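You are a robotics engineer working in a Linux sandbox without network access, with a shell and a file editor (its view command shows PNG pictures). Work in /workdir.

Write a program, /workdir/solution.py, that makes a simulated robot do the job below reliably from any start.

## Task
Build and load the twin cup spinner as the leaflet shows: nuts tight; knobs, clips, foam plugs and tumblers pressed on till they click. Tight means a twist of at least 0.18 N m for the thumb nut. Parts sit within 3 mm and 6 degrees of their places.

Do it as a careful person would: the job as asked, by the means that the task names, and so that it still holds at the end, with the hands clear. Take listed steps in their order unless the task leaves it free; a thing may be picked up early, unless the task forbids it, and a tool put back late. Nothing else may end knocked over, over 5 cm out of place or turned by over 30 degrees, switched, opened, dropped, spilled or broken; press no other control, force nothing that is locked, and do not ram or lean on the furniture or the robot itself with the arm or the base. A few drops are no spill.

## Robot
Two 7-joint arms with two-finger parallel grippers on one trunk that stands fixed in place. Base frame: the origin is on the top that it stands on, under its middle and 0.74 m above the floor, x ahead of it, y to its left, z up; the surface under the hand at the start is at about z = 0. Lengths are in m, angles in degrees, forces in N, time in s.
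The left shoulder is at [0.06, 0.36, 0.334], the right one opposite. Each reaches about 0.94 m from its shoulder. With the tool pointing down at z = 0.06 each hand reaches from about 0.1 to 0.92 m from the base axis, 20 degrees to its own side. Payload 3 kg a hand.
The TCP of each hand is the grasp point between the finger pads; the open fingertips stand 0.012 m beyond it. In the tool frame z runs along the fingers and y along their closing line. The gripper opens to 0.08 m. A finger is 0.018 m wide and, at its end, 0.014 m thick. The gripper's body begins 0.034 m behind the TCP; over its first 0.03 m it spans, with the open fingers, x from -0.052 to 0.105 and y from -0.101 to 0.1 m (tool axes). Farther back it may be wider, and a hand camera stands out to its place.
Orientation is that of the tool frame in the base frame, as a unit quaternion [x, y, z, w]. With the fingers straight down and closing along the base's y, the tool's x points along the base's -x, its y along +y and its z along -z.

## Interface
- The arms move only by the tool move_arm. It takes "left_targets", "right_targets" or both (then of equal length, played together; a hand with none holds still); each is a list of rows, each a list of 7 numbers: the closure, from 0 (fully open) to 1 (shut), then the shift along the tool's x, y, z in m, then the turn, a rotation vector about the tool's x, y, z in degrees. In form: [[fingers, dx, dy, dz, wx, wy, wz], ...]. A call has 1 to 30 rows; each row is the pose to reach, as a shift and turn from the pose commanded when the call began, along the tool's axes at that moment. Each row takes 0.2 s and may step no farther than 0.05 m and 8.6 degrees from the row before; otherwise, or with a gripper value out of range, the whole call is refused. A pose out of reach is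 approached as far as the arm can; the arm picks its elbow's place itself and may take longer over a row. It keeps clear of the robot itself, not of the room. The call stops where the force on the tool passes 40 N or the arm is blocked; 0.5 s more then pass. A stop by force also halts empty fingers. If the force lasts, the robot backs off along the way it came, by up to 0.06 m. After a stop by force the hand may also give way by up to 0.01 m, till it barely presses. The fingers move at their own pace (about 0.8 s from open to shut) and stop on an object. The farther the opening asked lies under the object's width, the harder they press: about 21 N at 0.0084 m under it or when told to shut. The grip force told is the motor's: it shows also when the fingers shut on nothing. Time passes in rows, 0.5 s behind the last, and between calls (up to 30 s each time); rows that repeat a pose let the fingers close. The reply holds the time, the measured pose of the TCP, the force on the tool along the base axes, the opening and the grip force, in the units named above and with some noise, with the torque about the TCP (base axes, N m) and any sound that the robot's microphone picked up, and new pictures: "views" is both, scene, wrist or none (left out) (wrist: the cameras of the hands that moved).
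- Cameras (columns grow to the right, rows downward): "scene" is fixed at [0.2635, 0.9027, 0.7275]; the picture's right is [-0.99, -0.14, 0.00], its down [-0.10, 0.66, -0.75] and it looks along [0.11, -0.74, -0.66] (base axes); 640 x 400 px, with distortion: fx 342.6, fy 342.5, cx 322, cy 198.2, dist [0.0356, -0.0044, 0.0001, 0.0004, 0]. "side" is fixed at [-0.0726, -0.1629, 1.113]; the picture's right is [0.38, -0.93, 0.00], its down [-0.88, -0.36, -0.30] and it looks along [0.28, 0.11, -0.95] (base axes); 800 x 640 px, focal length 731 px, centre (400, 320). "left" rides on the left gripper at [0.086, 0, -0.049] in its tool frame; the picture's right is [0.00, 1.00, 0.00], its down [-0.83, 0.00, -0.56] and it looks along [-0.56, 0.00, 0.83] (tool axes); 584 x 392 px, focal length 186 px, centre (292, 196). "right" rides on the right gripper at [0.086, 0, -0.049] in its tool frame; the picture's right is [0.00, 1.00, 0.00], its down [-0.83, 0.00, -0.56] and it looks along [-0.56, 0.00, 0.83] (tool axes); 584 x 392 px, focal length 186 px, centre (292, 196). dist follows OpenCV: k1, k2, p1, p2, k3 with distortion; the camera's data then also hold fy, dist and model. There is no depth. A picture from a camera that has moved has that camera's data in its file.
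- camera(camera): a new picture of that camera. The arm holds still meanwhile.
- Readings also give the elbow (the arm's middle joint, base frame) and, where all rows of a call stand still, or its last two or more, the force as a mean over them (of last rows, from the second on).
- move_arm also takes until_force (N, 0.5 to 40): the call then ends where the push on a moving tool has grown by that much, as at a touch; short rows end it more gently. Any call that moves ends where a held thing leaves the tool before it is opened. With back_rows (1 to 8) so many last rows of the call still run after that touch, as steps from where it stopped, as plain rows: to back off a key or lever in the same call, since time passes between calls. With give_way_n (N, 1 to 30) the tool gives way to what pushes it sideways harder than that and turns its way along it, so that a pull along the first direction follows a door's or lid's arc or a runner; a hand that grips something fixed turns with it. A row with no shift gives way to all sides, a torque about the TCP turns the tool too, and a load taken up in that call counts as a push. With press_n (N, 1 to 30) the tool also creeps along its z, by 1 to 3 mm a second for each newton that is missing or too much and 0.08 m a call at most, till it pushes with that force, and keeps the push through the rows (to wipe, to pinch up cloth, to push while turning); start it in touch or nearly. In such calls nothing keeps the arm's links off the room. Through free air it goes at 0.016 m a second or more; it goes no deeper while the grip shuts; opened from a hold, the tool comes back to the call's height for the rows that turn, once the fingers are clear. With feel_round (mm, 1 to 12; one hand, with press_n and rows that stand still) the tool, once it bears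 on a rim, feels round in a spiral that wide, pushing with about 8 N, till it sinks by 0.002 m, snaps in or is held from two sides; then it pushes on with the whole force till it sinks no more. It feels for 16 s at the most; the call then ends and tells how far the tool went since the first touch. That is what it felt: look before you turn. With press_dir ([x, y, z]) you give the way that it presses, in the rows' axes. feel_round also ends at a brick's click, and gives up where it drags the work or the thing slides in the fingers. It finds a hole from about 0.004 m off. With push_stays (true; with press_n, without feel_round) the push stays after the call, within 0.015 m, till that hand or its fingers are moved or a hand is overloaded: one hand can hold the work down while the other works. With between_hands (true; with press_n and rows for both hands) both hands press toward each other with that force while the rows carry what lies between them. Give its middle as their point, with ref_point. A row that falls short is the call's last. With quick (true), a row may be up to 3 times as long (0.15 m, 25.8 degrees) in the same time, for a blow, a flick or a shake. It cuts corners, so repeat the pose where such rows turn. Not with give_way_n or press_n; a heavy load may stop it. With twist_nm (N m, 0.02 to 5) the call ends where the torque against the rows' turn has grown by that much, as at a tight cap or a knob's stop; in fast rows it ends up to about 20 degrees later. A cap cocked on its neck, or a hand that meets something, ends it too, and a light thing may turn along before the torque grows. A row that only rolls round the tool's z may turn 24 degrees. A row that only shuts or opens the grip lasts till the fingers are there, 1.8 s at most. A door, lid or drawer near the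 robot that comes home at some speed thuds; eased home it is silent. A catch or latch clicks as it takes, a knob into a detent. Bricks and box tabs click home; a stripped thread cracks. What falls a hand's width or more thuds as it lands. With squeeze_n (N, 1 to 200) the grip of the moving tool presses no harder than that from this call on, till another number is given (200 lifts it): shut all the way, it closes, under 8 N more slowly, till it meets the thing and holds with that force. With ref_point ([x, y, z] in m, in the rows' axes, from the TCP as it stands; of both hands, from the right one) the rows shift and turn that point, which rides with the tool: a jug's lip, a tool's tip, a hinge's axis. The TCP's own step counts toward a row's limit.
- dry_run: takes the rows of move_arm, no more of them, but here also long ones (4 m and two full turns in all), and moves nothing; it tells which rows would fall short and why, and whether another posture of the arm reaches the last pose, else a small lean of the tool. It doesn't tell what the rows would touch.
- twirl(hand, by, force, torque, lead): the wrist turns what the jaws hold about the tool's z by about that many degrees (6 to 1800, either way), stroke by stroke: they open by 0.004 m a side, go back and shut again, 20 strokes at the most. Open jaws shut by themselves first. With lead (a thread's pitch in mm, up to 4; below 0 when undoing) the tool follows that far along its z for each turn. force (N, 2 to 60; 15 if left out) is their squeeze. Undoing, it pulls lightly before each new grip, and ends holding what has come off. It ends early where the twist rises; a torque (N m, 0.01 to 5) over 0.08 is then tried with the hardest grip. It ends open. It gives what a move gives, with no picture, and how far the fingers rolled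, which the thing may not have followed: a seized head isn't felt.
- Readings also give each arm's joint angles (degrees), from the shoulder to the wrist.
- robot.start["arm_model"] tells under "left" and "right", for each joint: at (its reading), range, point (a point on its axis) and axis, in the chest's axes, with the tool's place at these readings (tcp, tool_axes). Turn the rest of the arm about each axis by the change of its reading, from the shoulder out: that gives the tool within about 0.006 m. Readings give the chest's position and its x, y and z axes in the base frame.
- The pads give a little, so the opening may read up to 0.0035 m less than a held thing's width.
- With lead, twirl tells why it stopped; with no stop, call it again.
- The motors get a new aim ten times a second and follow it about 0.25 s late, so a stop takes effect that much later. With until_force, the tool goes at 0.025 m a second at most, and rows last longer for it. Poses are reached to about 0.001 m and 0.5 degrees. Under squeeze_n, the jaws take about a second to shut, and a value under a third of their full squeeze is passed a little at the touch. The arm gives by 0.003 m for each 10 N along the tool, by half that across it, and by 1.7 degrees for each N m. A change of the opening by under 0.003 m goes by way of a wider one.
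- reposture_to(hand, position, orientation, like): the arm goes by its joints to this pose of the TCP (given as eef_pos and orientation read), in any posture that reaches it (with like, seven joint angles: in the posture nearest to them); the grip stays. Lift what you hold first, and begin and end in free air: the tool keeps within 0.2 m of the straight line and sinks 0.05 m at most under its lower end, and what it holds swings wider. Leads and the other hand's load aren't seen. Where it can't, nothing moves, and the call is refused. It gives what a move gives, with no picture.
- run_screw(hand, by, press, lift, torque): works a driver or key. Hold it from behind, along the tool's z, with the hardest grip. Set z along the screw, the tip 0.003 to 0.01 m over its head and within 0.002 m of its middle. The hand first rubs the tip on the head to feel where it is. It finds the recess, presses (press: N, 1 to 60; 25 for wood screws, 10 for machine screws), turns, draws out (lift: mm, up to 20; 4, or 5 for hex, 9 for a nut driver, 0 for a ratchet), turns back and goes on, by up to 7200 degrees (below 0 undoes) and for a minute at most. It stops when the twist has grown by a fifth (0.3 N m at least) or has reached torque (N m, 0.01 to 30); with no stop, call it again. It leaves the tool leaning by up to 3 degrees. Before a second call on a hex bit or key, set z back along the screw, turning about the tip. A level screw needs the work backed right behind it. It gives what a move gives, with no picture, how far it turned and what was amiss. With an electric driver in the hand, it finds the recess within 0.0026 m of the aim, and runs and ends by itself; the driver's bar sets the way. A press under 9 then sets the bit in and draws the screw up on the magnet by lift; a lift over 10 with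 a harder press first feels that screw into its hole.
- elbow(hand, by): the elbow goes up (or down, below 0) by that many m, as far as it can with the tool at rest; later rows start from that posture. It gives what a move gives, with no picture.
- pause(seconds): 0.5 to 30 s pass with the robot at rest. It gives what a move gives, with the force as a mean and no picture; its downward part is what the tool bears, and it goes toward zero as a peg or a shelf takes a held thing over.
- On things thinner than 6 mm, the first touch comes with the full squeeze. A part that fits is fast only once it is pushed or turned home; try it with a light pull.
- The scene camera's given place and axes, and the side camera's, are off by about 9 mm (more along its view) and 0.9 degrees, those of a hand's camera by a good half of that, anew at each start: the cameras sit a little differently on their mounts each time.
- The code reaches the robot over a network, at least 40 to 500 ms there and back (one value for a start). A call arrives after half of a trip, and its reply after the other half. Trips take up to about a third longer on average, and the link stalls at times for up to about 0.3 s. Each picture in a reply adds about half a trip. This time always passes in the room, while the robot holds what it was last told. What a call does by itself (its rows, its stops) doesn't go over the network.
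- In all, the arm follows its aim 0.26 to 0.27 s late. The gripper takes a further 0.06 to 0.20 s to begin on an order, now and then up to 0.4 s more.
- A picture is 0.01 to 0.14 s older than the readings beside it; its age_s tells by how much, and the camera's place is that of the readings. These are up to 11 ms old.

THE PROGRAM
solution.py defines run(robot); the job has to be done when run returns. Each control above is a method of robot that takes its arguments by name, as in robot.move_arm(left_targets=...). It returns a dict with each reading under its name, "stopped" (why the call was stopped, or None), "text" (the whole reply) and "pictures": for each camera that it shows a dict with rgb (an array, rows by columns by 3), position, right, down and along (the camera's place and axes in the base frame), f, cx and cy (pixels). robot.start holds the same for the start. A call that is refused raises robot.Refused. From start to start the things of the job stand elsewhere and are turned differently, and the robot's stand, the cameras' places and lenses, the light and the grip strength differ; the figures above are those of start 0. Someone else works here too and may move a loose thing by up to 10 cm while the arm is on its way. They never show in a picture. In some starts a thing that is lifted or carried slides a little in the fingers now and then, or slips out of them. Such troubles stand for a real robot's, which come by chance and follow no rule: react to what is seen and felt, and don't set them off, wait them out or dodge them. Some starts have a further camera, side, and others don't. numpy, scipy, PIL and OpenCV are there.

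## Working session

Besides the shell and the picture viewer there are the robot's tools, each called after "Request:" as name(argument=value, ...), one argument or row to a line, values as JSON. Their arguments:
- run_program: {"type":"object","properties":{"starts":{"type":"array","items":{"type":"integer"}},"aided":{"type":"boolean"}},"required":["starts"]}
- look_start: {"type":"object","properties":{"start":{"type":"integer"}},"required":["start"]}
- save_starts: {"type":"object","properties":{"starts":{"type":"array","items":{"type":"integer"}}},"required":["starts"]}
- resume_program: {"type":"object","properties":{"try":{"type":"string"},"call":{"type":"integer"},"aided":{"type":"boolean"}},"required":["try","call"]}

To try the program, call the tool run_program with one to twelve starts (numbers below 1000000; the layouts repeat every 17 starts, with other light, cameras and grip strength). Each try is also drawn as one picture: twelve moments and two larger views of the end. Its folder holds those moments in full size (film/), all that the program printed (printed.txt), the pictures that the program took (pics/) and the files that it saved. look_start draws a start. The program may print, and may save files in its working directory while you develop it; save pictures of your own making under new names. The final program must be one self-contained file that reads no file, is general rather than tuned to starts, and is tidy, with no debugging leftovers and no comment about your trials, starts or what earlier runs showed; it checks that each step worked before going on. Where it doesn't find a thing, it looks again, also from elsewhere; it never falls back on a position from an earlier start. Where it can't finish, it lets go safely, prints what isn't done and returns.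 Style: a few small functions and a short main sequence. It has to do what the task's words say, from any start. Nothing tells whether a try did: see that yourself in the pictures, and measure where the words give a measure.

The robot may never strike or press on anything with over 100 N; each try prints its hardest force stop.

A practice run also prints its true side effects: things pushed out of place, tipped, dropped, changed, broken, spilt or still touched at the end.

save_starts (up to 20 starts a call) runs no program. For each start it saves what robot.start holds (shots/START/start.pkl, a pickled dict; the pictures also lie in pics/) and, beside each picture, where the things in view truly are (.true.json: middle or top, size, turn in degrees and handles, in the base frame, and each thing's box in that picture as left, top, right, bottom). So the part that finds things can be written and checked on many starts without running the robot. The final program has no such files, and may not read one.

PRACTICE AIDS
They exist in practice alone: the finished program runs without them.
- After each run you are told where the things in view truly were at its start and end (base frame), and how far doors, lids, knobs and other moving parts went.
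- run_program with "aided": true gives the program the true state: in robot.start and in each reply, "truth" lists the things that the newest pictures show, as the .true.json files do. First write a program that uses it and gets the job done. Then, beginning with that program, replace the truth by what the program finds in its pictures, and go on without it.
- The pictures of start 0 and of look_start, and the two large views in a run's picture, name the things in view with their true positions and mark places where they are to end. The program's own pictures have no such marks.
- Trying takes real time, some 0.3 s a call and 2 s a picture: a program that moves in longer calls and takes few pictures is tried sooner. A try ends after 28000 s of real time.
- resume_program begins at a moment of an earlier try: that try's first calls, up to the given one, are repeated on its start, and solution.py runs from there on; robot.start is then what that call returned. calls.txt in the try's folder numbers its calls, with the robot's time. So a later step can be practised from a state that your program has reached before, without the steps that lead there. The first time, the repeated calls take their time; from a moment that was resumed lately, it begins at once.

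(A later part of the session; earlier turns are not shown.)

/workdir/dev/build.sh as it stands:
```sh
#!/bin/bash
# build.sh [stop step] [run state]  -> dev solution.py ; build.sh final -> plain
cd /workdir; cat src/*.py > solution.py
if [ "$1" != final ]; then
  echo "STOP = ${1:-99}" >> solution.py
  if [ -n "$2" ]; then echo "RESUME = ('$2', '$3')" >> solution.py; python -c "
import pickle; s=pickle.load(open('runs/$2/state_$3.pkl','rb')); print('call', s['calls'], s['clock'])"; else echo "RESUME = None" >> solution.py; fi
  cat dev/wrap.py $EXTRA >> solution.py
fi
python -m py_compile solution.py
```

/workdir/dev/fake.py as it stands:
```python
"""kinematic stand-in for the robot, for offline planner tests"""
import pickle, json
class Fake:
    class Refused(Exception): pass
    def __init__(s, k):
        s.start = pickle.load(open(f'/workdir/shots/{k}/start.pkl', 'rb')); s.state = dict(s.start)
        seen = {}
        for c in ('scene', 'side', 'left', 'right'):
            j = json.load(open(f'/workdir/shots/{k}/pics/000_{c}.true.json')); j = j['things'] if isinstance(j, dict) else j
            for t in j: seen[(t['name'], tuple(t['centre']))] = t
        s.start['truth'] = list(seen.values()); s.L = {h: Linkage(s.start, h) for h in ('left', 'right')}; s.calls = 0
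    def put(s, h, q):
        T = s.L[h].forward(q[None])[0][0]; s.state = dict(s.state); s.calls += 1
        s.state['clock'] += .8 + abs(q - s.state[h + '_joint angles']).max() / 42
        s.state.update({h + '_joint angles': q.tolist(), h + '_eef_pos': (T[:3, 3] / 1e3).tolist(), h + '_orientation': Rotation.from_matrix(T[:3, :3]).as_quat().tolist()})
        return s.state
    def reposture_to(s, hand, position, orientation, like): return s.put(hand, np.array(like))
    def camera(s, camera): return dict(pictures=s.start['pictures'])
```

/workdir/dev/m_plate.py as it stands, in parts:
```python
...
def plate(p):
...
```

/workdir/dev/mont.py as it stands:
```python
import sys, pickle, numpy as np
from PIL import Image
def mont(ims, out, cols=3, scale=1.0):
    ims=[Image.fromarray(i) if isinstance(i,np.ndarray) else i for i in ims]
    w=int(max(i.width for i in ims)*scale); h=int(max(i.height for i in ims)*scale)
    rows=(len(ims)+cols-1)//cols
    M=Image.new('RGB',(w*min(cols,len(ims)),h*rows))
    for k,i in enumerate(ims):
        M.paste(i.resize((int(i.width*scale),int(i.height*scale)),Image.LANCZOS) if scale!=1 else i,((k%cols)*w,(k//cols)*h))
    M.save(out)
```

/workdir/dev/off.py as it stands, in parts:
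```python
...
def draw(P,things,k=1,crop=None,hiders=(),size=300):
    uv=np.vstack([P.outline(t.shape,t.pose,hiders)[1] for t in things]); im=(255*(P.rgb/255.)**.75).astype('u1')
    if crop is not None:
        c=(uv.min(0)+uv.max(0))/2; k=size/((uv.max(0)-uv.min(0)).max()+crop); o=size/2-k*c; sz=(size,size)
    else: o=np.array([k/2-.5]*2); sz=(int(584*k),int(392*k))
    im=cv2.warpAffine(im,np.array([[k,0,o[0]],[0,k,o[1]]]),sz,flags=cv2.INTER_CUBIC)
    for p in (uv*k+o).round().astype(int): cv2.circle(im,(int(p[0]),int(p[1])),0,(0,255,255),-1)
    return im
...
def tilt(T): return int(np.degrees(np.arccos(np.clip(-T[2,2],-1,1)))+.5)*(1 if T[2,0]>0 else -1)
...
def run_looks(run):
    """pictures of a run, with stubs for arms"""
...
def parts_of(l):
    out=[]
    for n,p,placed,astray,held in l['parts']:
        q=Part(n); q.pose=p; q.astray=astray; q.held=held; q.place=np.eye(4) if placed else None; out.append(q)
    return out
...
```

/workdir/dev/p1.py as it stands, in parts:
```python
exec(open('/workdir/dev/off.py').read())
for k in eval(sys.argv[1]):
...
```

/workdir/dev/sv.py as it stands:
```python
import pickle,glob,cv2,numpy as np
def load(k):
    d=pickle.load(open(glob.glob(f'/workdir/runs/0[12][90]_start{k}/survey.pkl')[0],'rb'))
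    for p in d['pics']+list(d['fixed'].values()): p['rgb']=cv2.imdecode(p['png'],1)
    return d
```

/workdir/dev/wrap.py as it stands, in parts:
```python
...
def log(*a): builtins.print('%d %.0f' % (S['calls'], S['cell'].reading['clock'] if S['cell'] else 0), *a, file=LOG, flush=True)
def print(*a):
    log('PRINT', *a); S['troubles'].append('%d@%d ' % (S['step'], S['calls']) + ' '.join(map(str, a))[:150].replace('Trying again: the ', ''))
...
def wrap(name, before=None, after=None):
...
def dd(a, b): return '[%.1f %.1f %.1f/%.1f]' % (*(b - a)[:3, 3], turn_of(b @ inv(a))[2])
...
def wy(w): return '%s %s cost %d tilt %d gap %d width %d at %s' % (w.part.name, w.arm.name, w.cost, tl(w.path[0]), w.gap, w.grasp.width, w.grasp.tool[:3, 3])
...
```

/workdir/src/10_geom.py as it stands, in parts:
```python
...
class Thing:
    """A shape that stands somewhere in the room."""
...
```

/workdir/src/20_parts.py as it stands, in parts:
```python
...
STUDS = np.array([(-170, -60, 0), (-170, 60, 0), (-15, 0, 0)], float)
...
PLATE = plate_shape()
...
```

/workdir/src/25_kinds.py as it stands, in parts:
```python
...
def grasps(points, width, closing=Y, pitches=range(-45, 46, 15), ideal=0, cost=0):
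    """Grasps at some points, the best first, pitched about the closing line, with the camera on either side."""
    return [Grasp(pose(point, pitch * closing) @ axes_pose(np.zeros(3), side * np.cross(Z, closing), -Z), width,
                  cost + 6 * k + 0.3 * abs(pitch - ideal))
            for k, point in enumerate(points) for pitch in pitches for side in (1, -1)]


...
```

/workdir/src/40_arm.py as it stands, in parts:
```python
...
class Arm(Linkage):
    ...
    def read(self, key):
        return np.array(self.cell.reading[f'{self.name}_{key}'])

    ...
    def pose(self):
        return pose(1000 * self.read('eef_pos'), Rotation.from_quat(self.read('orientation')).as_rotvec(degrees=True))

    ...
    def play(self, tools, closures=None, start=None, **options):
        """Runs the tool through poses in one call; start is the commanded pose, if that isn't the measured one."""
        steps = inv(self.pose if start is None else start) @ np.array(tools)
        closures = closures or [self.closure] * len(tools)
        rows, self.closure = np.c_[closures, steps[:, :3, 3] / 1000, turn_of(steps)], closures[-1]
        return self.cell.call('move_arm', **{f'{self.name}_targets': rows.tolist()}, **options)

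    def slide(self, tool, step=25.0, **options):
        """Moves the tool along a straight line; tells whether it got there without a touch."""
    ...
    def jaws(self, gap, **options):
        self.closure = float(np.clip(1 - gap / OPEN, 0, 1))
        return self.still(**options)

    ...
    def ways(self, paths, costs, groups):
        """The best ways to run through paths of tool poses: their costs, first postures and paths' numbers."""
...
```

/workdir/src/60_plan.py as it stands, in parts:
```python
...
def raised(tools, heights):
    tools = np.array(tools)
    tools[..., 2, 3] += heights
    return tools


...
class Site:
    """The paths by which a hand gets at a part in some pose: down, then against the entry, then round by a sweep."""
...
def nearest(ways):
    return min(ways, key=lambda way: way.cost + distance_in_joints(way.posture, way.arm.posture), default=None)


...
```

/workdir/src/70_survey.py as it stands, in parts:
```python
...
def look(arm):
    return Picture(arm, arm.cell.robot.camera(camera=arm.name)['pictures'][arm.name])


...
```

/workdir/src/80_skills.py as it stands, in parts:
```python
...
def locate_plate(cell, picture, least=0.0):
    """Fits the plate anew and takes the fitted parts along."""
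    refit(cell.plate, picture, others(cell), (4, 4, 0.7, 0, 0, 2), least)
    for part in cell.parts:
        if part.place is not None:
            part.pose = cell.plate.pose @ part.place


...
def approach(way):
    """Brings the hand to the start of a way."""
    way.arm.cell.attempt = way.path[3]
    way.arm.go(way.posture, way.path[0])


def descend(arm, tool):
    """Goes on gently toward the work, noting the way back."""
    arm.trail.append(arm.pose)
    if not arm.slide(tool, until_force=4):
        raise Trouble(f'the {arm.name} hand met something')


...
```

```bash
cd /workdir; cat > dev/lg.sh <<'EOF'
#!/bin/bash
# lg.sh run from to [grep -v pattern]
awk -v a=$2 -v b=$3 '{n=$1+0; if (n==0) n=last; last=n; if (n>=a && n<=b) print}' /workdir/runs/$1/log.txt | grep -v -E "${4:-^$}" | sed -E 's/ +/ /g; s/\[ /[/g; s/ \]/]/g; s/(\[[-0-9.]+ [0-9.]+ F[0-9]+\]){12}(\[.*\])((\[[-0-9.]+ [0-9.]+ F[0-9]+\]){6})/...\3/' | cut -c1-${W:-190}
EOF
chmod +x dev/lg.sh; dev/lg.sh 025_start21 40 56 '<'; W=400 dev/lg.sh 025_start21 170 345 '<|plate \['
```

```text
50 91 ~ reposture_to stopped (right hand): the arm was blocked (hand on something outside); the commanded pose is now the measured 
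50 93 PRINT Looking from elsewhere: the right arm stopped: stopped (right hand): the arm was blocked (hand on something outside); the commanded pose is now the measured one
51 93 ~ reposture_to stopped (right hand): the arm was blocked (hand on something outside); the commanded pose is now the measured 
51 94 PRINT Looking from elsewhere: the right arm stopped: stopped (right hand): the arm was blocked (hand on something outside); the commanded pose is now the measured one
53 96 walls 733.0 -1031.0
176 291 push 4 left -0.3 side [0.7 0.3 0.] F [-1.8 -3.9 3.3] T [-0. 1. 2.] 
177 293 push 4 left -0.3 side [0.7 0.3 0.] F [-1.1 -3.4 3.3] T [1. -1. -1.] 
181 297 mounted
181 297 == step 4 tighten cpu 45
181 297 strokes nut right cost 44 tilt 27 gap 32 width 25 at [0. 0. 21.5] sweep 30
[0.03 24.3 F14][0.03 25.3 F11][0.03 25.0 F11][0.04 24.2 F10][0.17 25.1 F13][0.35 24.9 F11]274 660 == step 5 install nut cpu 49
274 660 take nut left cost 3 tilt 36 gap 41 width 25 at [0. 0. 18.]
280 673 spot nut [0.3 -0.3 0.0/-0.9] like 0.94 fit [-0.1 -0.1 0.5/-0.0] 
282 676 spot nut [0.0 0.0 0.0/-0.0] like 0.93 fit [-0.4 0.0 1.0/-0.0] 
285 680 load abs [3.8 -3. -9.4] rel [3.8 -3. -9.4] found 0.63 gap 25.1 
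286 682 taken gap 25.1 grip 29.7 F [1.4 0.7 0.] slid [-0.5 0. 0.3]
286 682 mount nut left cost 19 tilt 36 gap 32 width 25 at [0. 0. 18.]
288 684 load abs [4.6 -3.7 -13.3] rel [0.8 -0.8 -3.9] found 0.68 gap 25.1 
290 688 load abs [4.7 -3.7 -13.7] rel [0.8 -0.8 -4.2] found 0.76 gap 25.1 
290 688 PRINT slid nut
292 690 load abs [-4.5 -0.2 -12.1] rel [-8.5 2.5 -2.6] found 0.70 gap 25.1 
292 690 PRINT slid nut
292 690 PRINT Trying again: the way for the nut has changed
294 693 mount nut left cost 57 tilt 43 gap 33 width 26 at [-4.1 0. 24.8]
296 694 load abs [11.9 -4.8 -8.3] rel [7.8 -2.3 1.1] found 0.77 gap 25.1 
296 694 PRINT slid nut
296 694 PRINT Trying again: the way for the nut has changed
296 694 mount nut left cost 47 tilt 41 gap 33 width 26 at [0. -0. 17.9]
301 704 load abs [5.1 -3. -8.9] rel [1. -0.4 0.6] found 0.81 gap 25.1 
303 708 load abs [-3.4 -0.2 -11.] rel [-7.5 2.4 -1.6] found 0.52 gap 25.1 
303 708 PRINT slid nut
305 710 load abs [1.7 -1.2 -11.] rel [-2.5 1.3 -1.5] found 0.63 gap 25.1 
305 710 PRINT slid nut
305 710 PRINT Trying again: the way for the nut has changed
307 713 mount nut left cost 99 tilt 45 gap 33 width 26 at [-4.3 -0. 27.5]
309 714 load abs [4.3 -2.2 -9.2] rel [0.1 0.1 0.2] found 0.61 gap 25.1 
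311 718 load abs [3.9 -2.1 -9.3] rel [-0.3 0.3 0.1] found 0.59 gap 25.1 
313 720 load abs [3.7 -2.1 -9.5] rel [-0.5 0.3 -0.] found 0.57 gap 25.1 
314 723 push 4 left -4.9 side [-0.5 0.5 0.] F [-0.4 -0.7 3.4] T [-4. 4. 2.] 
315 725 push 4 left -4.9 side [-0.7 0.3 0.] F [-0.4 -0.4 3.6] T [-4. 4. -2.] 
319 730 mounted
319 730 == step 5 tighten cpu 55
319 730 strokes nut right cost 116 tilt 54 gap 32 width 25 at [0. 0. 18.] sweep 75
329 756 PRINT Trying again: the fingers missed the nut
330 759 strokes nut right cost 185 tilt 54 gap 32 width 25 at [0. 0. 18.] sweep 75
335 773 PRINT Trying again: the fingers missed the nut
336 776 strokes nut right cost 256 tilt 54 gap 32 width 25 at [0. 0. 18.] sweep 75
341 789 PRINT Trying again: the fingers missed the nut
342 792 strokes nut right cost 326 tilt 54 gap 32 width 25 at [0. 0. 18.] sweep 75
```

```bash
cd /workdir; cat > dev/sh.py <<'EOF'
"""sh.py run mode calls... : pictures with the load (mode l), a named part, or all (a) drawn"""
exec(open('/workdir/dev/off.py').read())
P,arms,L=run_looks(sys.argv[1]); mode=sys.argv[2]; ims=[]
for c in map(int,sys.argv[3:]):
    c=min(L,key=lambda k:abs(k-c)); l=L[c]; p=P[c]; parts=parts_of(l)
    for q in parts:
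        if q.held: q.pose=p.tool@l['hold']
    if mode=='l': im=draw(p,[q for q in parts if q.held],crop=70,size=400)
    elif mode=='r': im=(255*(p.rgb/255.)**.75).astype('u1')
    elif mode=='a': im=draw(p,[q for q in parts if not q.astray]+[Thing('p',PLATE,l['plate'])],1.4)
    else: im=draw(p,[min([q for q in parts if mode in q.name],key=lambda q:norm(q.centre-p.tool[:3,3]))],crop=90,size=400)
    im=np.ascontiguousarray(im); cv2.putText(im,'%d %s'%(c,l['arm'][0]),(3,14),0,.5,(255,255,0),1); ims.append(im)
mont(ims,'/workdir/v/a.png',dict(r=3,a=2).get(mode,4))
EOF
OMP_NUM_THREADS=1 python dev/sh.py 025_start21 l 285 288 290 292 296 301 303 313; dev/lg.sh 025_start21 155 176 '<|plate \['
```

```text
156 266 spot nut [0.5 -0.5 0.0/-0.4] like 0.92 fit [-0.1 -0.1 0.7/-0.0] 
158 268 spot nut [0.0 0.0 0.0/-0.0] like 0.89 fit [-0.1 0.1 1.1/0.0] 
161 271 load abs [1.7 -2.1 1.2] rel [1.7 -2.1 1.2] found 0.79 gap 25.4 
162 273 taken gap 25.4 grip 29.8 F [-0.3 -0.8 0.] slid [1.5 0. -1.1]
162 273 mount nut right cost 19 tilt 27 gap 32 width 25 at [0. 0. 18.]
164 274 load abs [1.9 -2.2 1.6] rel [0.2 -0.1 0.4] found 0.73 gap 25.4 
166 279 load abs [1.9 -2.2 0.1] rel [0.2 -0.1 -1.1] found 0.78 gap 25.4 
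168 281 load abs [1.7 -2.1 0.] rel [-0. -0. -1.2] found 0.76 gap 25.4 
176 291 push 4 left -0.3 side [0.7 0.3 0.] F [-1.8 -3.9 3.3] T [-0. 1. 2.] 
```

View /workdir/v/a.png

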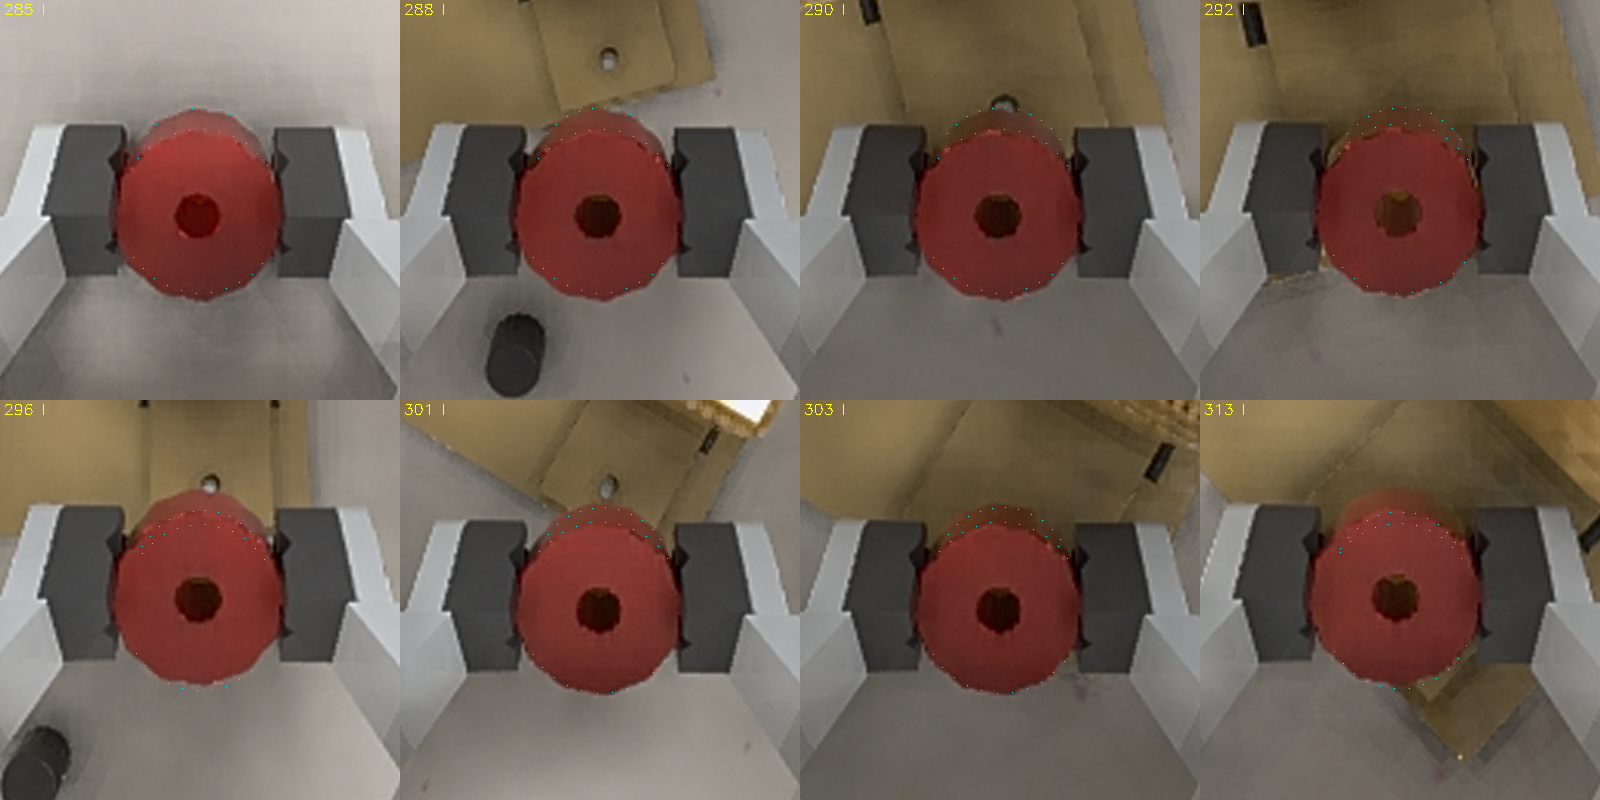

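```bash
cd /workdir; dev/lg.sh 025_start27 44 50 '<'; dev/lg.sh 025_start27 70 92 '<'; W=300 dev/lg.sh 025_start27 160 300 '<|plate \[|spot'; OMP_NUM_THREADS=1 python dev/sh.py 025_start27 l 75 78 81 83 233 236 238 240
```

```text
45 78 ~ reposture_to stopped (right hand): the force on the tool passed its limit at 40 N (the readings are from after the stop); t
45 80 PRINT Looking from elsewhere: the right arm stopped: stopped (right hand): the force on the tool passed its limit at 40 N (the readings are from after the stop); the commanded pose is 
46 80 ~ reposture_to stopped (right hand): the arm was blocked (hand on something outside); the commanded pose is now the measured 
46 81 PRINT Looking from elsewhere: the right arm stopped: stopped (right hand): the arm was blocked (hand on something outside); the commanded pose is now the measured one
47 81 ~ reposture_to stopped (right hand): the arm was blocked (hand on something outside); the commanded pose is now the measured 
47 82 PRINT Looking from elsewhere: the right arm stopped: stopped (right hand): the arm was blocked (hand on something outside); the commanded pose is now the measured one
47 82 walls 735.0 -1030.0
73 132 spot motor [0.1 0.2 0.0/0.0] like 0.52 fit [-0.1 0.0 -0.4/-0.0] true[0.2 -0.9 0.0]
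75 137 spot motor [0.0 0.0 0.0/0.0] like 0.55 fit [0.0 -0.1 -2.1/0.0] true[0.2 -0.9 0.0]
78 140 load abs [0.3 0.3 -0.5] rel [0.3 0.3 -0.5] found 0.58 gap 47.9 true[0.2 -0.9 -0.0]
79 142 taken gap 47.9 grip 43.5 F [-0.4 0.9 -3.3] slid [0.1 0. 0.7]
79 142 mount motor right cost 15 tilt 30 gap 55 width 48 at [14. 0. 70.]
81 144 load abs [-1.3 2.5 0.2] rel [-1.6 2.2 0.7] found 0.52 gap 47.9 true[0.8 -0.6 0.5]
81 144 PRINT slid motor
81 144 plate [-0.9 0.1 0.0/-0.0] fit [-0.9 0.1 0.1/-0.0] found 0.82 true[0.8 -0.6 0.0]
83 146 load abs [0.4 0.3 -0.6] rel [0.1 0. -0.1] found 0.58 gap 47.9 true[-0.6 -0.3 2.4]
83 146 plate [0.0 0.0 0.0/-0.0] fit [0.8 -0.4 0.2/0.1] found 0.81 true[0.8 -0.6 0.0]
85 148 load abs [0.2 0.6 0.] rel [-0.1 0.4 0.5] found 0.54 gap 47.9 true[-0.1 -1.2 2.7]
85 148 plate [0.0 0.0 0.0/-0.0] fit [0.6 -0.4 0.2/0.1] found 0.80 true[0.8 -0.6 0.0]
166 278 load abs [1.2 -1.3 0.9] rel [1.2 -1.3 0.9] found 0.83 gap 24.7 
167 279 taken gap 24.7 grip 43.6 F [-0.2 -0.1 0.3] slid [0.5 0. 0.2]
167 279 mount nut right cost 18 tilt 36 gap 32 width 25 at [0. 0. 18.]
169 281 load abs [1. -1.1 1.5] rel [-0.3 0.2 0.5] found 0.81 gap 24.7 
171 286 load abs [1.3 -1.3 -0.3] rel [0. 0. -1.2] found 0.80 gap 24.7 
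173 288 load abs [1.5 -1.3 0.2] rel [0.2 -0. -0.8] found 0.78 gap 24.6 
178 296 push 4 left 0.2 side [0.3 0.1 0.] F [-1.5 1.7 3.] T [-24. -4. -2.] 
179 297 push 4 left 0.2 side [0.3 0.1 0.] F [-1.6 0.7 4.3] T [-20. -5. -3.] 
183 303 mounted
183 303 == step 4 tighten cpu 43
183 303 strokes nut right cost 66 tilt 36 gap 32 width 25 at [0. 0. 21.5] sweep 75
[0.04 24.2 F17][0.04 25.0 F14][-0.02 24.7 F15][0.00 24.6 F14][0.00 24.3 F15][0.04 24.3 F12][0.03 24.6 F10][0.35 24.8 F10]224 534 == step 5 install nut cpu 45
224 534 take nut left cost 6 tilt -27 gap 41 width 25 at [0. 0. 21.5]
235 555 load abs [0.3 -1.5 4.6] rel [0.3 -1.5 4.6] found 0.63 gap 24.2 
236 556 taken gap 24.2 grip 43.8 F [0. 0.8 -0.1] slid [0.4 0. 0.4]
236 556 mount nut left cost 16 tilt -27 gap 32 width 25 at [0. 0. 21.5]
238 559 load abs [1.2 -2.1 4.9] rel [0.8 -0.6 0.2] found 0.63 gap 24.2 
240 563 load abs [2.6 -3.1 5.1] rel [2.3 -1.6 0.5] found 0.68 gap 24.2 
240 563 PRINT slid nut
240 563 PRINT Trying again: the way for the nut has changed
241 565 mount nut left cost 20 tilt -27 gap 32 width 25 at [2.8 0. 21.7]
243 567 load abs [-0.4 -1. 4.4] rel [-0.7 0.5 -0.2] found 0.70 gap 24.2 
245 571 load abs [0.3 -1.5 4.5] rel [-0. 0. -0.1] found 0.69 gap 24.2 
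247 573 load abs [-0.1 -1.2 4.4] rel [-0.4 0.3 -0.2] found 0.71 gap 24.2 
250 578 push 4 left -3.2 side [-0.9 0.5 0.] F [-0.2 0.9 3.4] T [-0. 4. 1.] 
251 580 push 4 left -3.2 side [-0.8 0.3 0.] F [-0.1 -0.4 4.2] T [-1. 4. 4.] 
255 585 mounted
255 585 == step 5 tighten cpu 50
255 585 strokes nut left cost 44 tilt -27 gap 32 width 25 at [0. 0. 21.5] sweep 75
260 591 ~ move_arm stopped in row 3 (left hand): the force on the tool changed by as much as was asked; the commanded pose now li
260 594 PRINT Trying again: the left hand met something
261 596 strokes nut left cost 112 tilt -27 gap 32 width 25 at [0. 0. 21.5] sweep 75
265 600 ~ move_arm stopped in row 5 (left hand): the force on the tool changed by as much as was asked; the commanded pose now li
265 606 PRINT Trying again: the left hand met something
266 607 strokes nut right cost 96 tilt 54 gap 32 width 25 at [0. 0. 21.5] sweep 75
277 627 ~ move_arm stopped in row 5 (right hand): the force on the tool changed by as much as was asked; the commanded pose now l
277 632 PRINT Trying again: the right hand met something
278 634 strokes nut right cost 167 tilt 54 gap 32 width 25 at [0. 0. 18.] sweep 75
282 638 ~ move_arm stopped in row 5 (right hand): the force on the tool changed by as much as was asked; the commanded pose now l
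282 644 PRINT Trying again: the right hand met something
283 644 ~ move_arm stopped in row 4 (right hand): the arm was blocked (arm near the robot's body); the commanded pose is now the 
283 645 PRINT Trying again: the right arm stopped: stopped in row 4 (right hand): the arm was blocked (arm near the robot's body); the commanded pose is now the measured one
283 645 strokes nut left cost 173 tilt -27 gap 32 width 25 at [0. 0. 18.] sweep 75
293 664 ~ move_arm stopped in row 5 (left hand): the force on the tool changed by as much as was asked; the commanded pose now li
293 670 PRINT Stopped: the left hand met something. Not done: nut, nut, knob, knob, saddle, saddle, tray, tray, green arm, pink arm, clip, clip, green plug, pink plug, white tumbler, black tumblerTraceback (most recent call last):
  File "/workdir/dev/sh.py", line 8, in <module>
    if mode=='l': im=draw(p,[q for q in parts if q.held],crop=70,size=400)
                     ~~~~^^^^^^^^^^^^^^^^^^^^^^^^^^^^^^^^^^^^^^^^^^^^^^^^^
  File "<string>", line 30, in draw
    return _nx.concatenate(arrs, 0, dtype=dtype, casting=casting)
           ~~~~~~~~~~~~~~~^^^^^^^^^^^^^^^^^^^^^^^^^^^^^^^^^^^^^^^
ValueError: need at least one array to concatenate
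```

View /workdir/v/a.png

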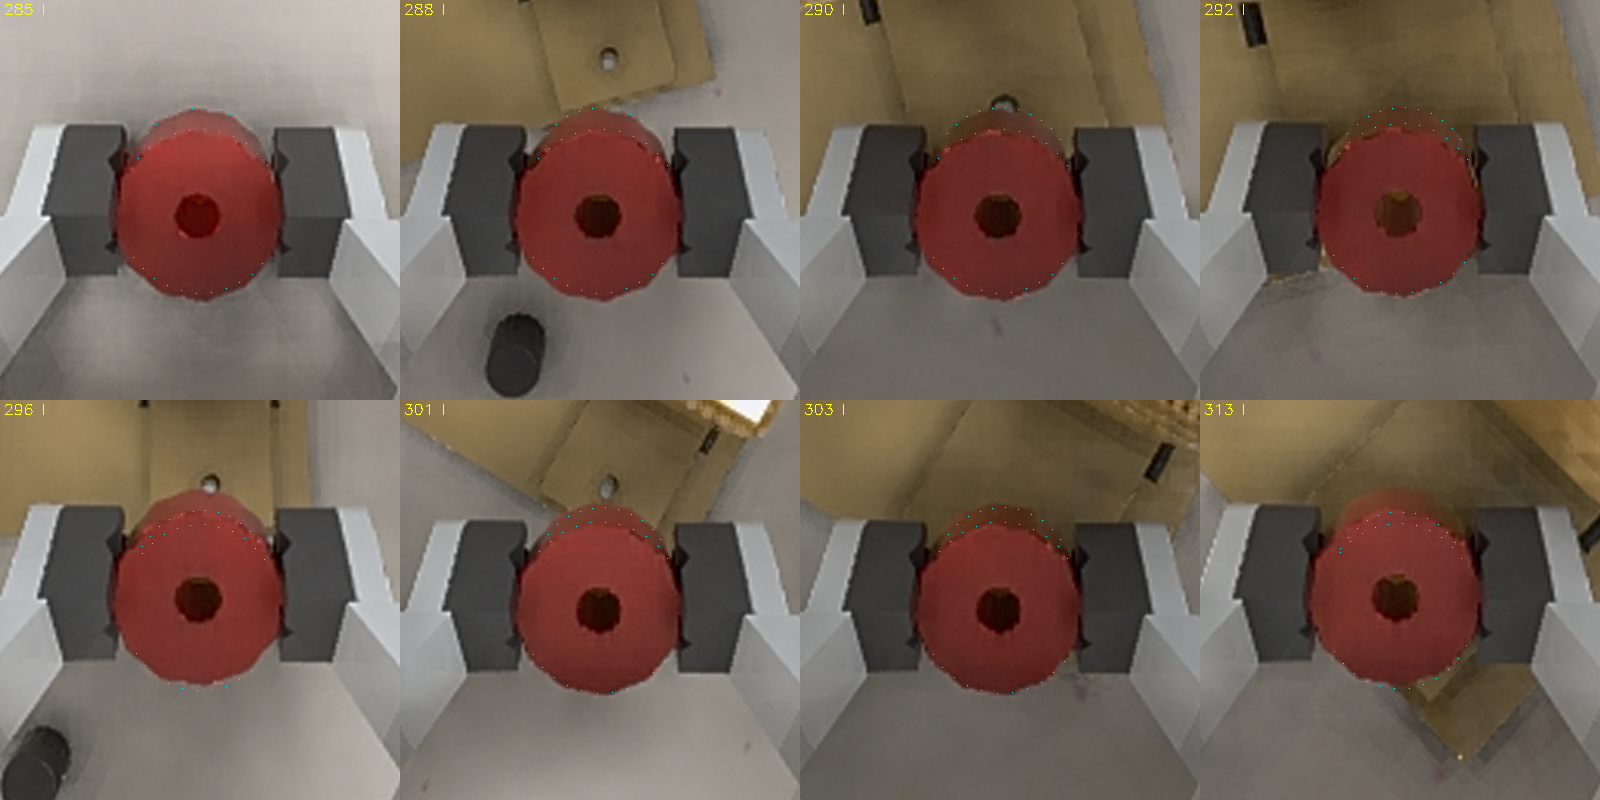

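```bash
cd /workdir; sed -i "s/    if mode=='l': im=/    if mode=='l' and l['load']: im=/; s/    elif mode=='r': im/    elif mode in 'rl': im/" dev/sh.py; for s in 27 21; do dev/lg.sh 025_start$s 0 56 '<'| cut -c1-150; done; cat > /tmp/c3.py <<'EOF'
exec(open('/workdir/dev/off.py').read())
for r in ('025_start27','025_start21'):
    P,arms,L=run_looks(r)
    for c,l in L.items():
        if 25<c<60: print(c,l['arm'],l['tool'][:3,3].round(),l['tool'][:3,0].round(1),tilt(l['tool']),l['q'].round())
EOF
OMP_NUM_THREADS=1 python /tmp/c3.py; grep -A12 '^43 ' runs/025_start27/calls.txt | head; ls runs/025_start27/film
```

```text
9 15 plate [327. -401.1] [-0. -0. -94.4] true[-2.0 -0.9 0.0]
9 15 walls 739.0 -1201.0
29 54 calibrated 6 [325.1 -401.5 0.] [-0. -0. -94.9] true[-0.1 -0.5 0.0] [-1.7 2.5 2.1 0.2 -0.1 -0.3] [2.9 -3.8 3.9 0.1 -0.4 -0.1]
45 78 ~ reposture_to stopped (right hand): the force on the tool passed its limit at 40 N (the readings are from after the stop); t
45 80 PRINT Looking from elsewhere: the right arm stopped: stopped (right hand): the force on the tool passed its limit at 40 N (the readings are from
46 80 ~ reposture_to stopped (right hand): the arm was blocked (hand on something outside); the commanded pose is now the measured 
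46 81 PRINT Looking from elsewhere: the right arm stopped: stopped (right hand): the arm was blocked (hand on something outside); the commanded pose i
47 81 ~ reposture_to stopped (right hand): the arm was blocked (hand on something outside); the commanded pose is now the measured 
47 82 PRINT Looking from elsewhere: the right arm stopped: stopped (right hand): the arm was blocked (hand on something outside); the commanded pose i
47 82 walls 735.0 -1030.0
9 17 plate [345.4 -417.5] [-0. -0. -98.] true[3.6 -4.5 0.0]
9 17 walls 731.0 -1217.0
10 21 PRINT Looking from elsewhere: no free way for the left arm
34 68 calibrated 6 [349.3 -423. 0.] [-0. -0. -98.6] true[-0.3 1.0 0.0] [1.5 0.1 -1.6 0.1 -0.1 -0.3] [-4.3 0.3 2.1 -0.3 -0.6 0.5]
50 91 ~ reposture_to stopped (right hand): the arm was blocked (hand on something outside); the commanded pose is now the measured 
50 93 PRINT Looking from elsewhere: the right arm stopped: stopped (right hand): the arm was blocked (hand on something outside); the commanded pose i
51 93 ~ reposture_to stopped (right hand): the arm was blocked (hand on something outside); the commanded pose is now the measured 
51 94 PRINT Looking from elsewhere: the right arm stopped: stopped (right hand): the arm was blocked (hand on something outside); the commanded pose i
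53 96 walls 733.0 -1031.0
26 right [ 356. -386.  194.] [ 0.2  1.  -0. ] -8 [ -7. -27.   2. 167.  -0.  48.  95.]
29 right [ 320. -544.  205.] [-0.9 -0.5 -0.1] -22 [-15. -21. -28. 157.   5.  58. -72.]
31 right [ 371. -113.  222.] [-0.2 -1.  -0.1] -6 [ 42. -16.  -6. 154.   6.  43. -48.]
33 right [298.  -7. 257.] [ 0.7 -0.6  0.4] 23 [ 44. -15.  19. 147. -24.  50. -60.]
35 right [200.  13. 196.] [0.9 0.1 0.5] 33 [ 63.  -8.  17. 150. -39.  51. -72.]
37 right [395.  44. 202.] [ 0.7 -0.5  0.4] 26 [ 67.  14. -10. 120. -22.  62. -72.]
39 right [541.   6. 219.] [ 0.1 -0.9  0.3] 16 [ 36.  21.   6. 106. -18.  62. -48.]
42 right [ 389. -684.  218.] [-0.5  0.9 -0. ] -12 [ -3.  -4. -38. 140. -19.  48.  36.]
44 right [ 374. -810.  262.] [-0.5  0.8  0.3] 17 [-38.  15. -19. 108.   8.  75.  -0.]
50 right [ 367. -149.  205.] [-0.9 -0.4  0.2] 27 [ -0. -12.  25. 151.  35.  59. -24.]
52 right [284.  14. 260.] [ 0.1 -0.9  0.3] 20 [  0. -14.  63. 136.  -3.  64. -36.]
54 right [223.  71. 194.] [-0.3 -0.8  0.5] 34 [ 34.  19.  42. 119. -22.  82.  12.]
56 right [438.  43. 192.] [-0.7 -0.5  0.5] 34 [34. 31. 15. 94. -6. 89. 12.]
58 right [558. -33. 215.] [-0.9 -0.3  0.3] 21 [13. 27. 20. 98.  1. 75. 12.]
29 right [ 385. -460.  192.] [-1.  -0.1  0.3] 20 [ -5. -12. -15. 152.   4.  58. -25.]
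31 right [ 374. -402.  194.] [ 0.2  1.  -0. ] -8 [ -5. -23.  -3. 164.  -4.  47.  95.]
34 right [ 339. -560.  204.] [-0.9 -0.5 -0.1] -22 [ -7. -17. -36. 153.   5.  58. -72.]
36 right [ 372. -134.  222.] [-0.2 -1.  -0.1] -6 [ 44. -18. -10. 156.   4.  43. -49.]
38 right [298. -28. 258.] [ 0.7 -0.6  0.4] 23 [ 50. -18.  12. 150. -26.  50. -60.]
40 right [200.  -9. 196.] [0.9 0.1 0.5] 33 [ 68. -11.  12. 154. -40.  51. -72.]
42 right [395.  23. 202.] [ 0.8 -0.5  0.4] 26 [ 66.  11. -10. 124. -24.  61. -72.]
44 right [540. -14. 219.] [ 0.2 -0.9  0.3] 16 [ 31.  19.   9. 110. -20.  61. -48.]
47 right [ 417. -678.  204.] [-0.9  0.5  0.2] 27 [ -6.   4. -28. 135. -30.  54.  12.]
49 right [ 391. -818.  263.] [-0.7  0.6  0.3] 17 [-46.  17.  -8. 105.  -2.  76. -12.]
53 right [ 560. -831.  219.] [-0.2  0.9  0.3] 16 [-52.  41.   9.  74.   3.  80.  36.]
56 right [ 368. -170.  203.] [-0.9 -0.4  0.2] 27 [ 10. -12.  12. 152.  32.  58. -24.]
58 right [285.  -8. 261.] [ 0.1 -0.9  0.3] 20 [ 16. -14.  46. 139.  -6.  63. -36.]
43 77.5 s reposture_to
44 77.7 s camera
45 79.7 s reposture_to
46 81.2 s reposture_to
47 82.3 s reposture_to
48 99.0 s reposture_to
49 101.0 s reposture_to
50 101.3 s camera
51 103.4 s reposture_to
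52 103.5 s camera
00_0s.png
01_26s.png
02_63s.png
03_99s.png
04_128s.png
05_162s.png
06_215s.png
07_272s.png
08_343s.png
09_433s.png
10_573s.png
11_682s.png
```

```bash
cd /workdir; dev/lg.sh 025_start20 50 75 '<|spot|load'; W=260 dev/lg.sh 025_start18 48 310 '<|spot|load|plate \[|push|mounted|taken'
```

```text
50 84 walls 733.0 -828.0
50 84 == step 0 make_room cpu 28
50 84 drag plate left cost -7 tilt 0 gap 22 width 6 at [-15. 0. 23.] [-23.6 3.4 0.0/0.7]
56 112 plate [0.3 -0.0 0.0/-0.0] fit [0.3 -0.0 -0.6/-0.0] found 0.71 true[-0.5 -0.6 0.0]
59 118 ~ move_arm stopped in row 1 (left hand): the force on the tool changed by as much as was asked; the commanded pose now li
61 123 PRINT Trying again: the left arm fell short
61 123 == step 1 install motor cpu 30
61 123 take motor right cost -3 tilt 15 gap 64 width 48 at [14. 0. 70.]
74 148 taken gap 47.8 grip 39.0 F [0. 0. -2.8] slid [-0.1 0. -1.]
74 148 mount motor right cost 10 tilt 15 gap 55 width 48 at [14. 0. 70.]
52 111 walls 734.0 -529.0
52 111 == step 0 make_room cpu 27
52 111 drag plate left cost 23 tilt 30 gap 22 width 6 at [-170. 60. 25.] [37.3 -8.8 0.0/-13.4]
58 142 ~ move_arm stopped in row 1 (left hand): the force on the tool changed by as much as was asked; the commanded pose now li
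61 148 drag plate left cost 22 tilt 30 gap 22 width 6 at [-170. 60. 25.] [37.2 -9.1 0.1/-13.4]
67 161 ~ move_arm stopped in row 1 (left hand): the force on the tool changed by as much as was asked; the commanded pose now li
70 167 == step 1 install motor cpu 30
70 167 take motor right cost 14 tilt -30 gap 64 width 48 at [14. 0. 76.]
83 200 mount motor right cost 17 tilt -30 gap 55 width 48 at [14. 0. 76.]
96 226 == step 2 install motor cpu 31
96 226 take motor right cost 9 tilt -30 gap 64 width 48 at [14. 0. 70.]
100 236 PRINT Trying again: the right arm fell short
101 237 take motor right cost 46 tilt 30 gap 64 width 48 at [14. 0. 70.]
106 250 PRINT Trying again: the right arm fell short
106 250 take motor right cost 78 tilt -30 gap 64 width 48 at [14. 0. 70.]
112 264 PRINT Trying again: the right arm fell short
113 266 take motor right cost 112 tilt 30 gap 64 width 48 at [14. 0. 70.]
119 280 PRINT Trying again: the right arm fell short
119 280 take motor right cost 110 tilt -45 gap 64 width 48 at [14. 0. 76.]
129 302 mount motor right cost 48 tilt -45 gap 55 width 48 at [14. 0. 76.]
147 335 == step 3 install bridge cpu 37
147 335 take bridge left cost 8 tilt 45 gap 62 width 46 at [0. 60. 22.]
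159 358 mount bridge left cost 20 tilt 45 gap 53 width 46 at [0. 60. 22.]
174 390 == step 4 install nut cpu 38
174 390 take nut left cost -2 tilt 45 gap 41 width 25 at [0. 0. 18.]
184 414 mount nut left cost 50 tilt 45 gap 32 width 25 at [0. 0. 18.]
186 417 PRINT slid nut
188 422 PRINT slid nut
201 445 == step 4 tighten cpu 46
201 445 strokes nut left cost 106 tilt 36 gap 32 width 25 at [0. 0. 21.5] sweep 75
206 458 PRINT Trying again: the left arm fell short
206 458 strokes nut left cost 101 tilt -27 gap 32 width 25 at [0. 0. 18.] sweep 75
[0.05 24.9 F2][-0.02 25.0 F5][0.23 25.0 F4][0.22 25.0 F3][0.12 25.0 F4][0.22 25.0 F3][0.15 25.1 F5][0.25 25.0 F6]266 814 PRINT Trying again: the left arm fell short
266 814 strokes nut left cost 164 tilt -27 gap 32 width 25 at [0. 0. 18.] sweep 75
[0.16 25.2 F2][0.15 25.2 F4][0.11 25.1 F1][0.12 25.1 F5][0.26 25.1 F4]304 1035 PRINT Trying again: the left arm fell short
304 1035 PRINT Trying again: no hand can turn the nut
304 1035 PRINT Trying again: no hand can turn the nut
304 1035 PRINT Stopped: no hand can turn the nut. Not done: nut, nut, nut, knob, knob, saddle, saddle, tray, tray, green arm, pink arm, clip, clip, green plug, pink plug, white tumbler, black tumbler
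```

```bash
cd /workdir; cat > /tmp/x1.py <<'EOF'
def make_room(cell, origin):
    for stud, moves in ((STUDS[1], [(0,0,1.5),(0,0,3),(0,0,5),(0,0,7),(0,4,7),(0,10,7),(0,20,7),(0,20,0),(0,23,0),(0,26,0),(0,30,0)]), (STUDS[2], [(0,0,2),(0,0,4),(0,0,6),(0,0,8),(0,0,10),(0,6,10),(0,6,3),(0,9,3),(0,12,3),(0,12,0),(0,15,0),(0,18,0)])):
        holds = [grasp for closing in (X, Y) for rise, pitches in ((23, (-15, 0, 15)), (25, (-30, 30))) for grasp in grasps([stud + rise * Z], 6, closing, pitches)]
        site = Site(cell, cell.plate, holds, cell.plate.pose); way = nearest([w for a in cell.arms for w in site.ways(a)]); arm = way.arm
        arm.jaws(way.gap); approach(way); locate_plate(cell, look(arm)); descend(arm, cell.plate.pose @ way.grasp.tool); arm.jaws(0); T = arm.pose; R = cell.plate.pose[:3, :3]
        builtins.print(wy(way), arm.gap, arm.read('grasp_force'), arm.read('force') @ R)
        for m in moves:
            r = arm.play([pose(R @ m) @ T], start=arm.pose @ pose(-(arm.read('force') @ arm.pose[:3, :3]) * (0.15, 0.15, 0.3)))
            builtins.print(m, (arm.pose - T)[:3, 3] @ R, 'F', arm.read('force') @ R, 'T', (10 * arm.read('torque') @ R), 'STOP' if r['stopped'] else '')
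            if r['stopped']: break
        arm.jaws(way.gap); arm.slide(raised(arm.pose, 70)); arm.trail = []; p = look(arm)
        for _ in range(3): locate_plate(cell, p)
        builtins.print(dd(origin, cell.plate.pose))
    raise KeyboardInterrupt
EOF
EXTRA=/tmp/x1.py dev/build.sh 99 025_start18 00
```

```text
call 52 110.7
```

Request:
resume_program(
  try="025_start18",
  call=52,
)

```text
start 18: the program crashed; ended at 106 s after 0 calls; force stops 0; side effects: none; picture: runs/026_start18/film.png
truly, at the start (base frame, m): spinner base plate middle [0.288, 0.081, 0.01], turned -76.0 degrees; support bridge middle [0.31, 0.501, 0.021], turned -86.0 degrees; spinner motor middle [0.218, 0.377, 0.048], turned -62.0 degrees; bearing saddle middle [0.469, 0.437, 0.015], turned -106.0 degrees; drip tray middle [0.183, -0.233, 0.008], turned -109.0 degrees; pink collar arm middle [0.446, -0.23, 0.027], turned -178.0 degrees; spinner motor middle [0.321, 0.4, 0.048], turned -89.0 degrees; bearing saddle middle [0.485, 0.504, 0.015], turned -115.0 degrees; drip tray middle [0.325, -0.227, 0.008], turned -80.0 degrees; green collar arm middle [0.504, -0.228, 0.027], turned 2.0 degrees; speed knob middle [0.482, 0.2, 0.009], turned -110.0 degrees; keeper clip middle [0.483, 0.313, 0.027], turned -87.0 degrees; pink foam plug middle [0.247, -0.373, 0.064], turned -128.0 degrees; black skinny tumbler middle [0.333, -0.444, 0.065], turned -108.0 degrees; speed knob middle [0.4, 0.394, 0.009], turned -102.0 degrees; keeper clip middle [0.513, 0.379, 0.027], turned -129.0 degrees
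truly, at the end (base frame, m): spinner base plate middle [0.288, 0.081, 0.01], turned -76.0 degrees; support bridge middle [0.31, 0.501, 0.021], turned -86.0 degrees; spinner motor middle [0.218, 0.377, 0.048], turned -62.0 degrees; bearing saddle middle [0.469, 0.437, 0.015], turned -106.0 degrees; drip tray middle [0.183, -0.233, 0.008], turned -109.0 degrees; pink collar arm middle [0.446, -0.23, 0.027], turned -178.0 degrees; spinner motor middle [0.321, 0.4, 0.048], turned -89.0 degrees; bearing saddle middle [0.485, 0.504, 0.015], turned -115.0 degrees; drip tray middle [0.325, -0.227, 0.008], turned -80.0 degrees; green collar arm middle [0.504, -0.228, 0.027], turned 2.0 degrees; speed knob middle [0.482, 0.2, 0.009], turned -110.0 degrees; keeper clip middle [0.483, 0.313, 0.027], turned -87.0 degrees; pink foam plug middle [0.247, -0.373, 0.064], turned -128.0 degrees; black skinny tumbler middle [0.333, -0.444, 0.065], turned -108.0 degrees; speed knob middle [0.4, 0.394, 0.009], turned -102.0 degrees; keeper clip middle [0.513, 0.379, 0.027], turned -129.0 degrees
Traceback (most recent call last):
  File "solution.py", line 1735, in run
    assert abs(robot.start['clock'] - st['clock']) < 3, (robot.start['clock'], st['clock'])
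           ^^^^^^^^^^^^^^^^^^^^^^^^^^^^^^^^^^^^^^^^^^^
AssertionError: (105.6, 110.7)
```

```bash
cd /workdir; python - <<'EOF'
s=open('dev/wrap.py').read()
s=s.replace("assert abs(robot.start['clock'] - st['clock']) < 3, (robot.start['clock'], st['clock'])","builtins.print('resumed, posture off by', [abs(v[3] - robot.start[h + '_joint angles']).max().round() for v, h in zip(st['arms'], ('left', 'right')) if len(v) > 3])")
open('dev/wrap.py','w').write(s)
EOF
EXTRA=/tmp/x1.py dev/build.sh 99 025_start18 00
```

```text
call 52 110.7
```

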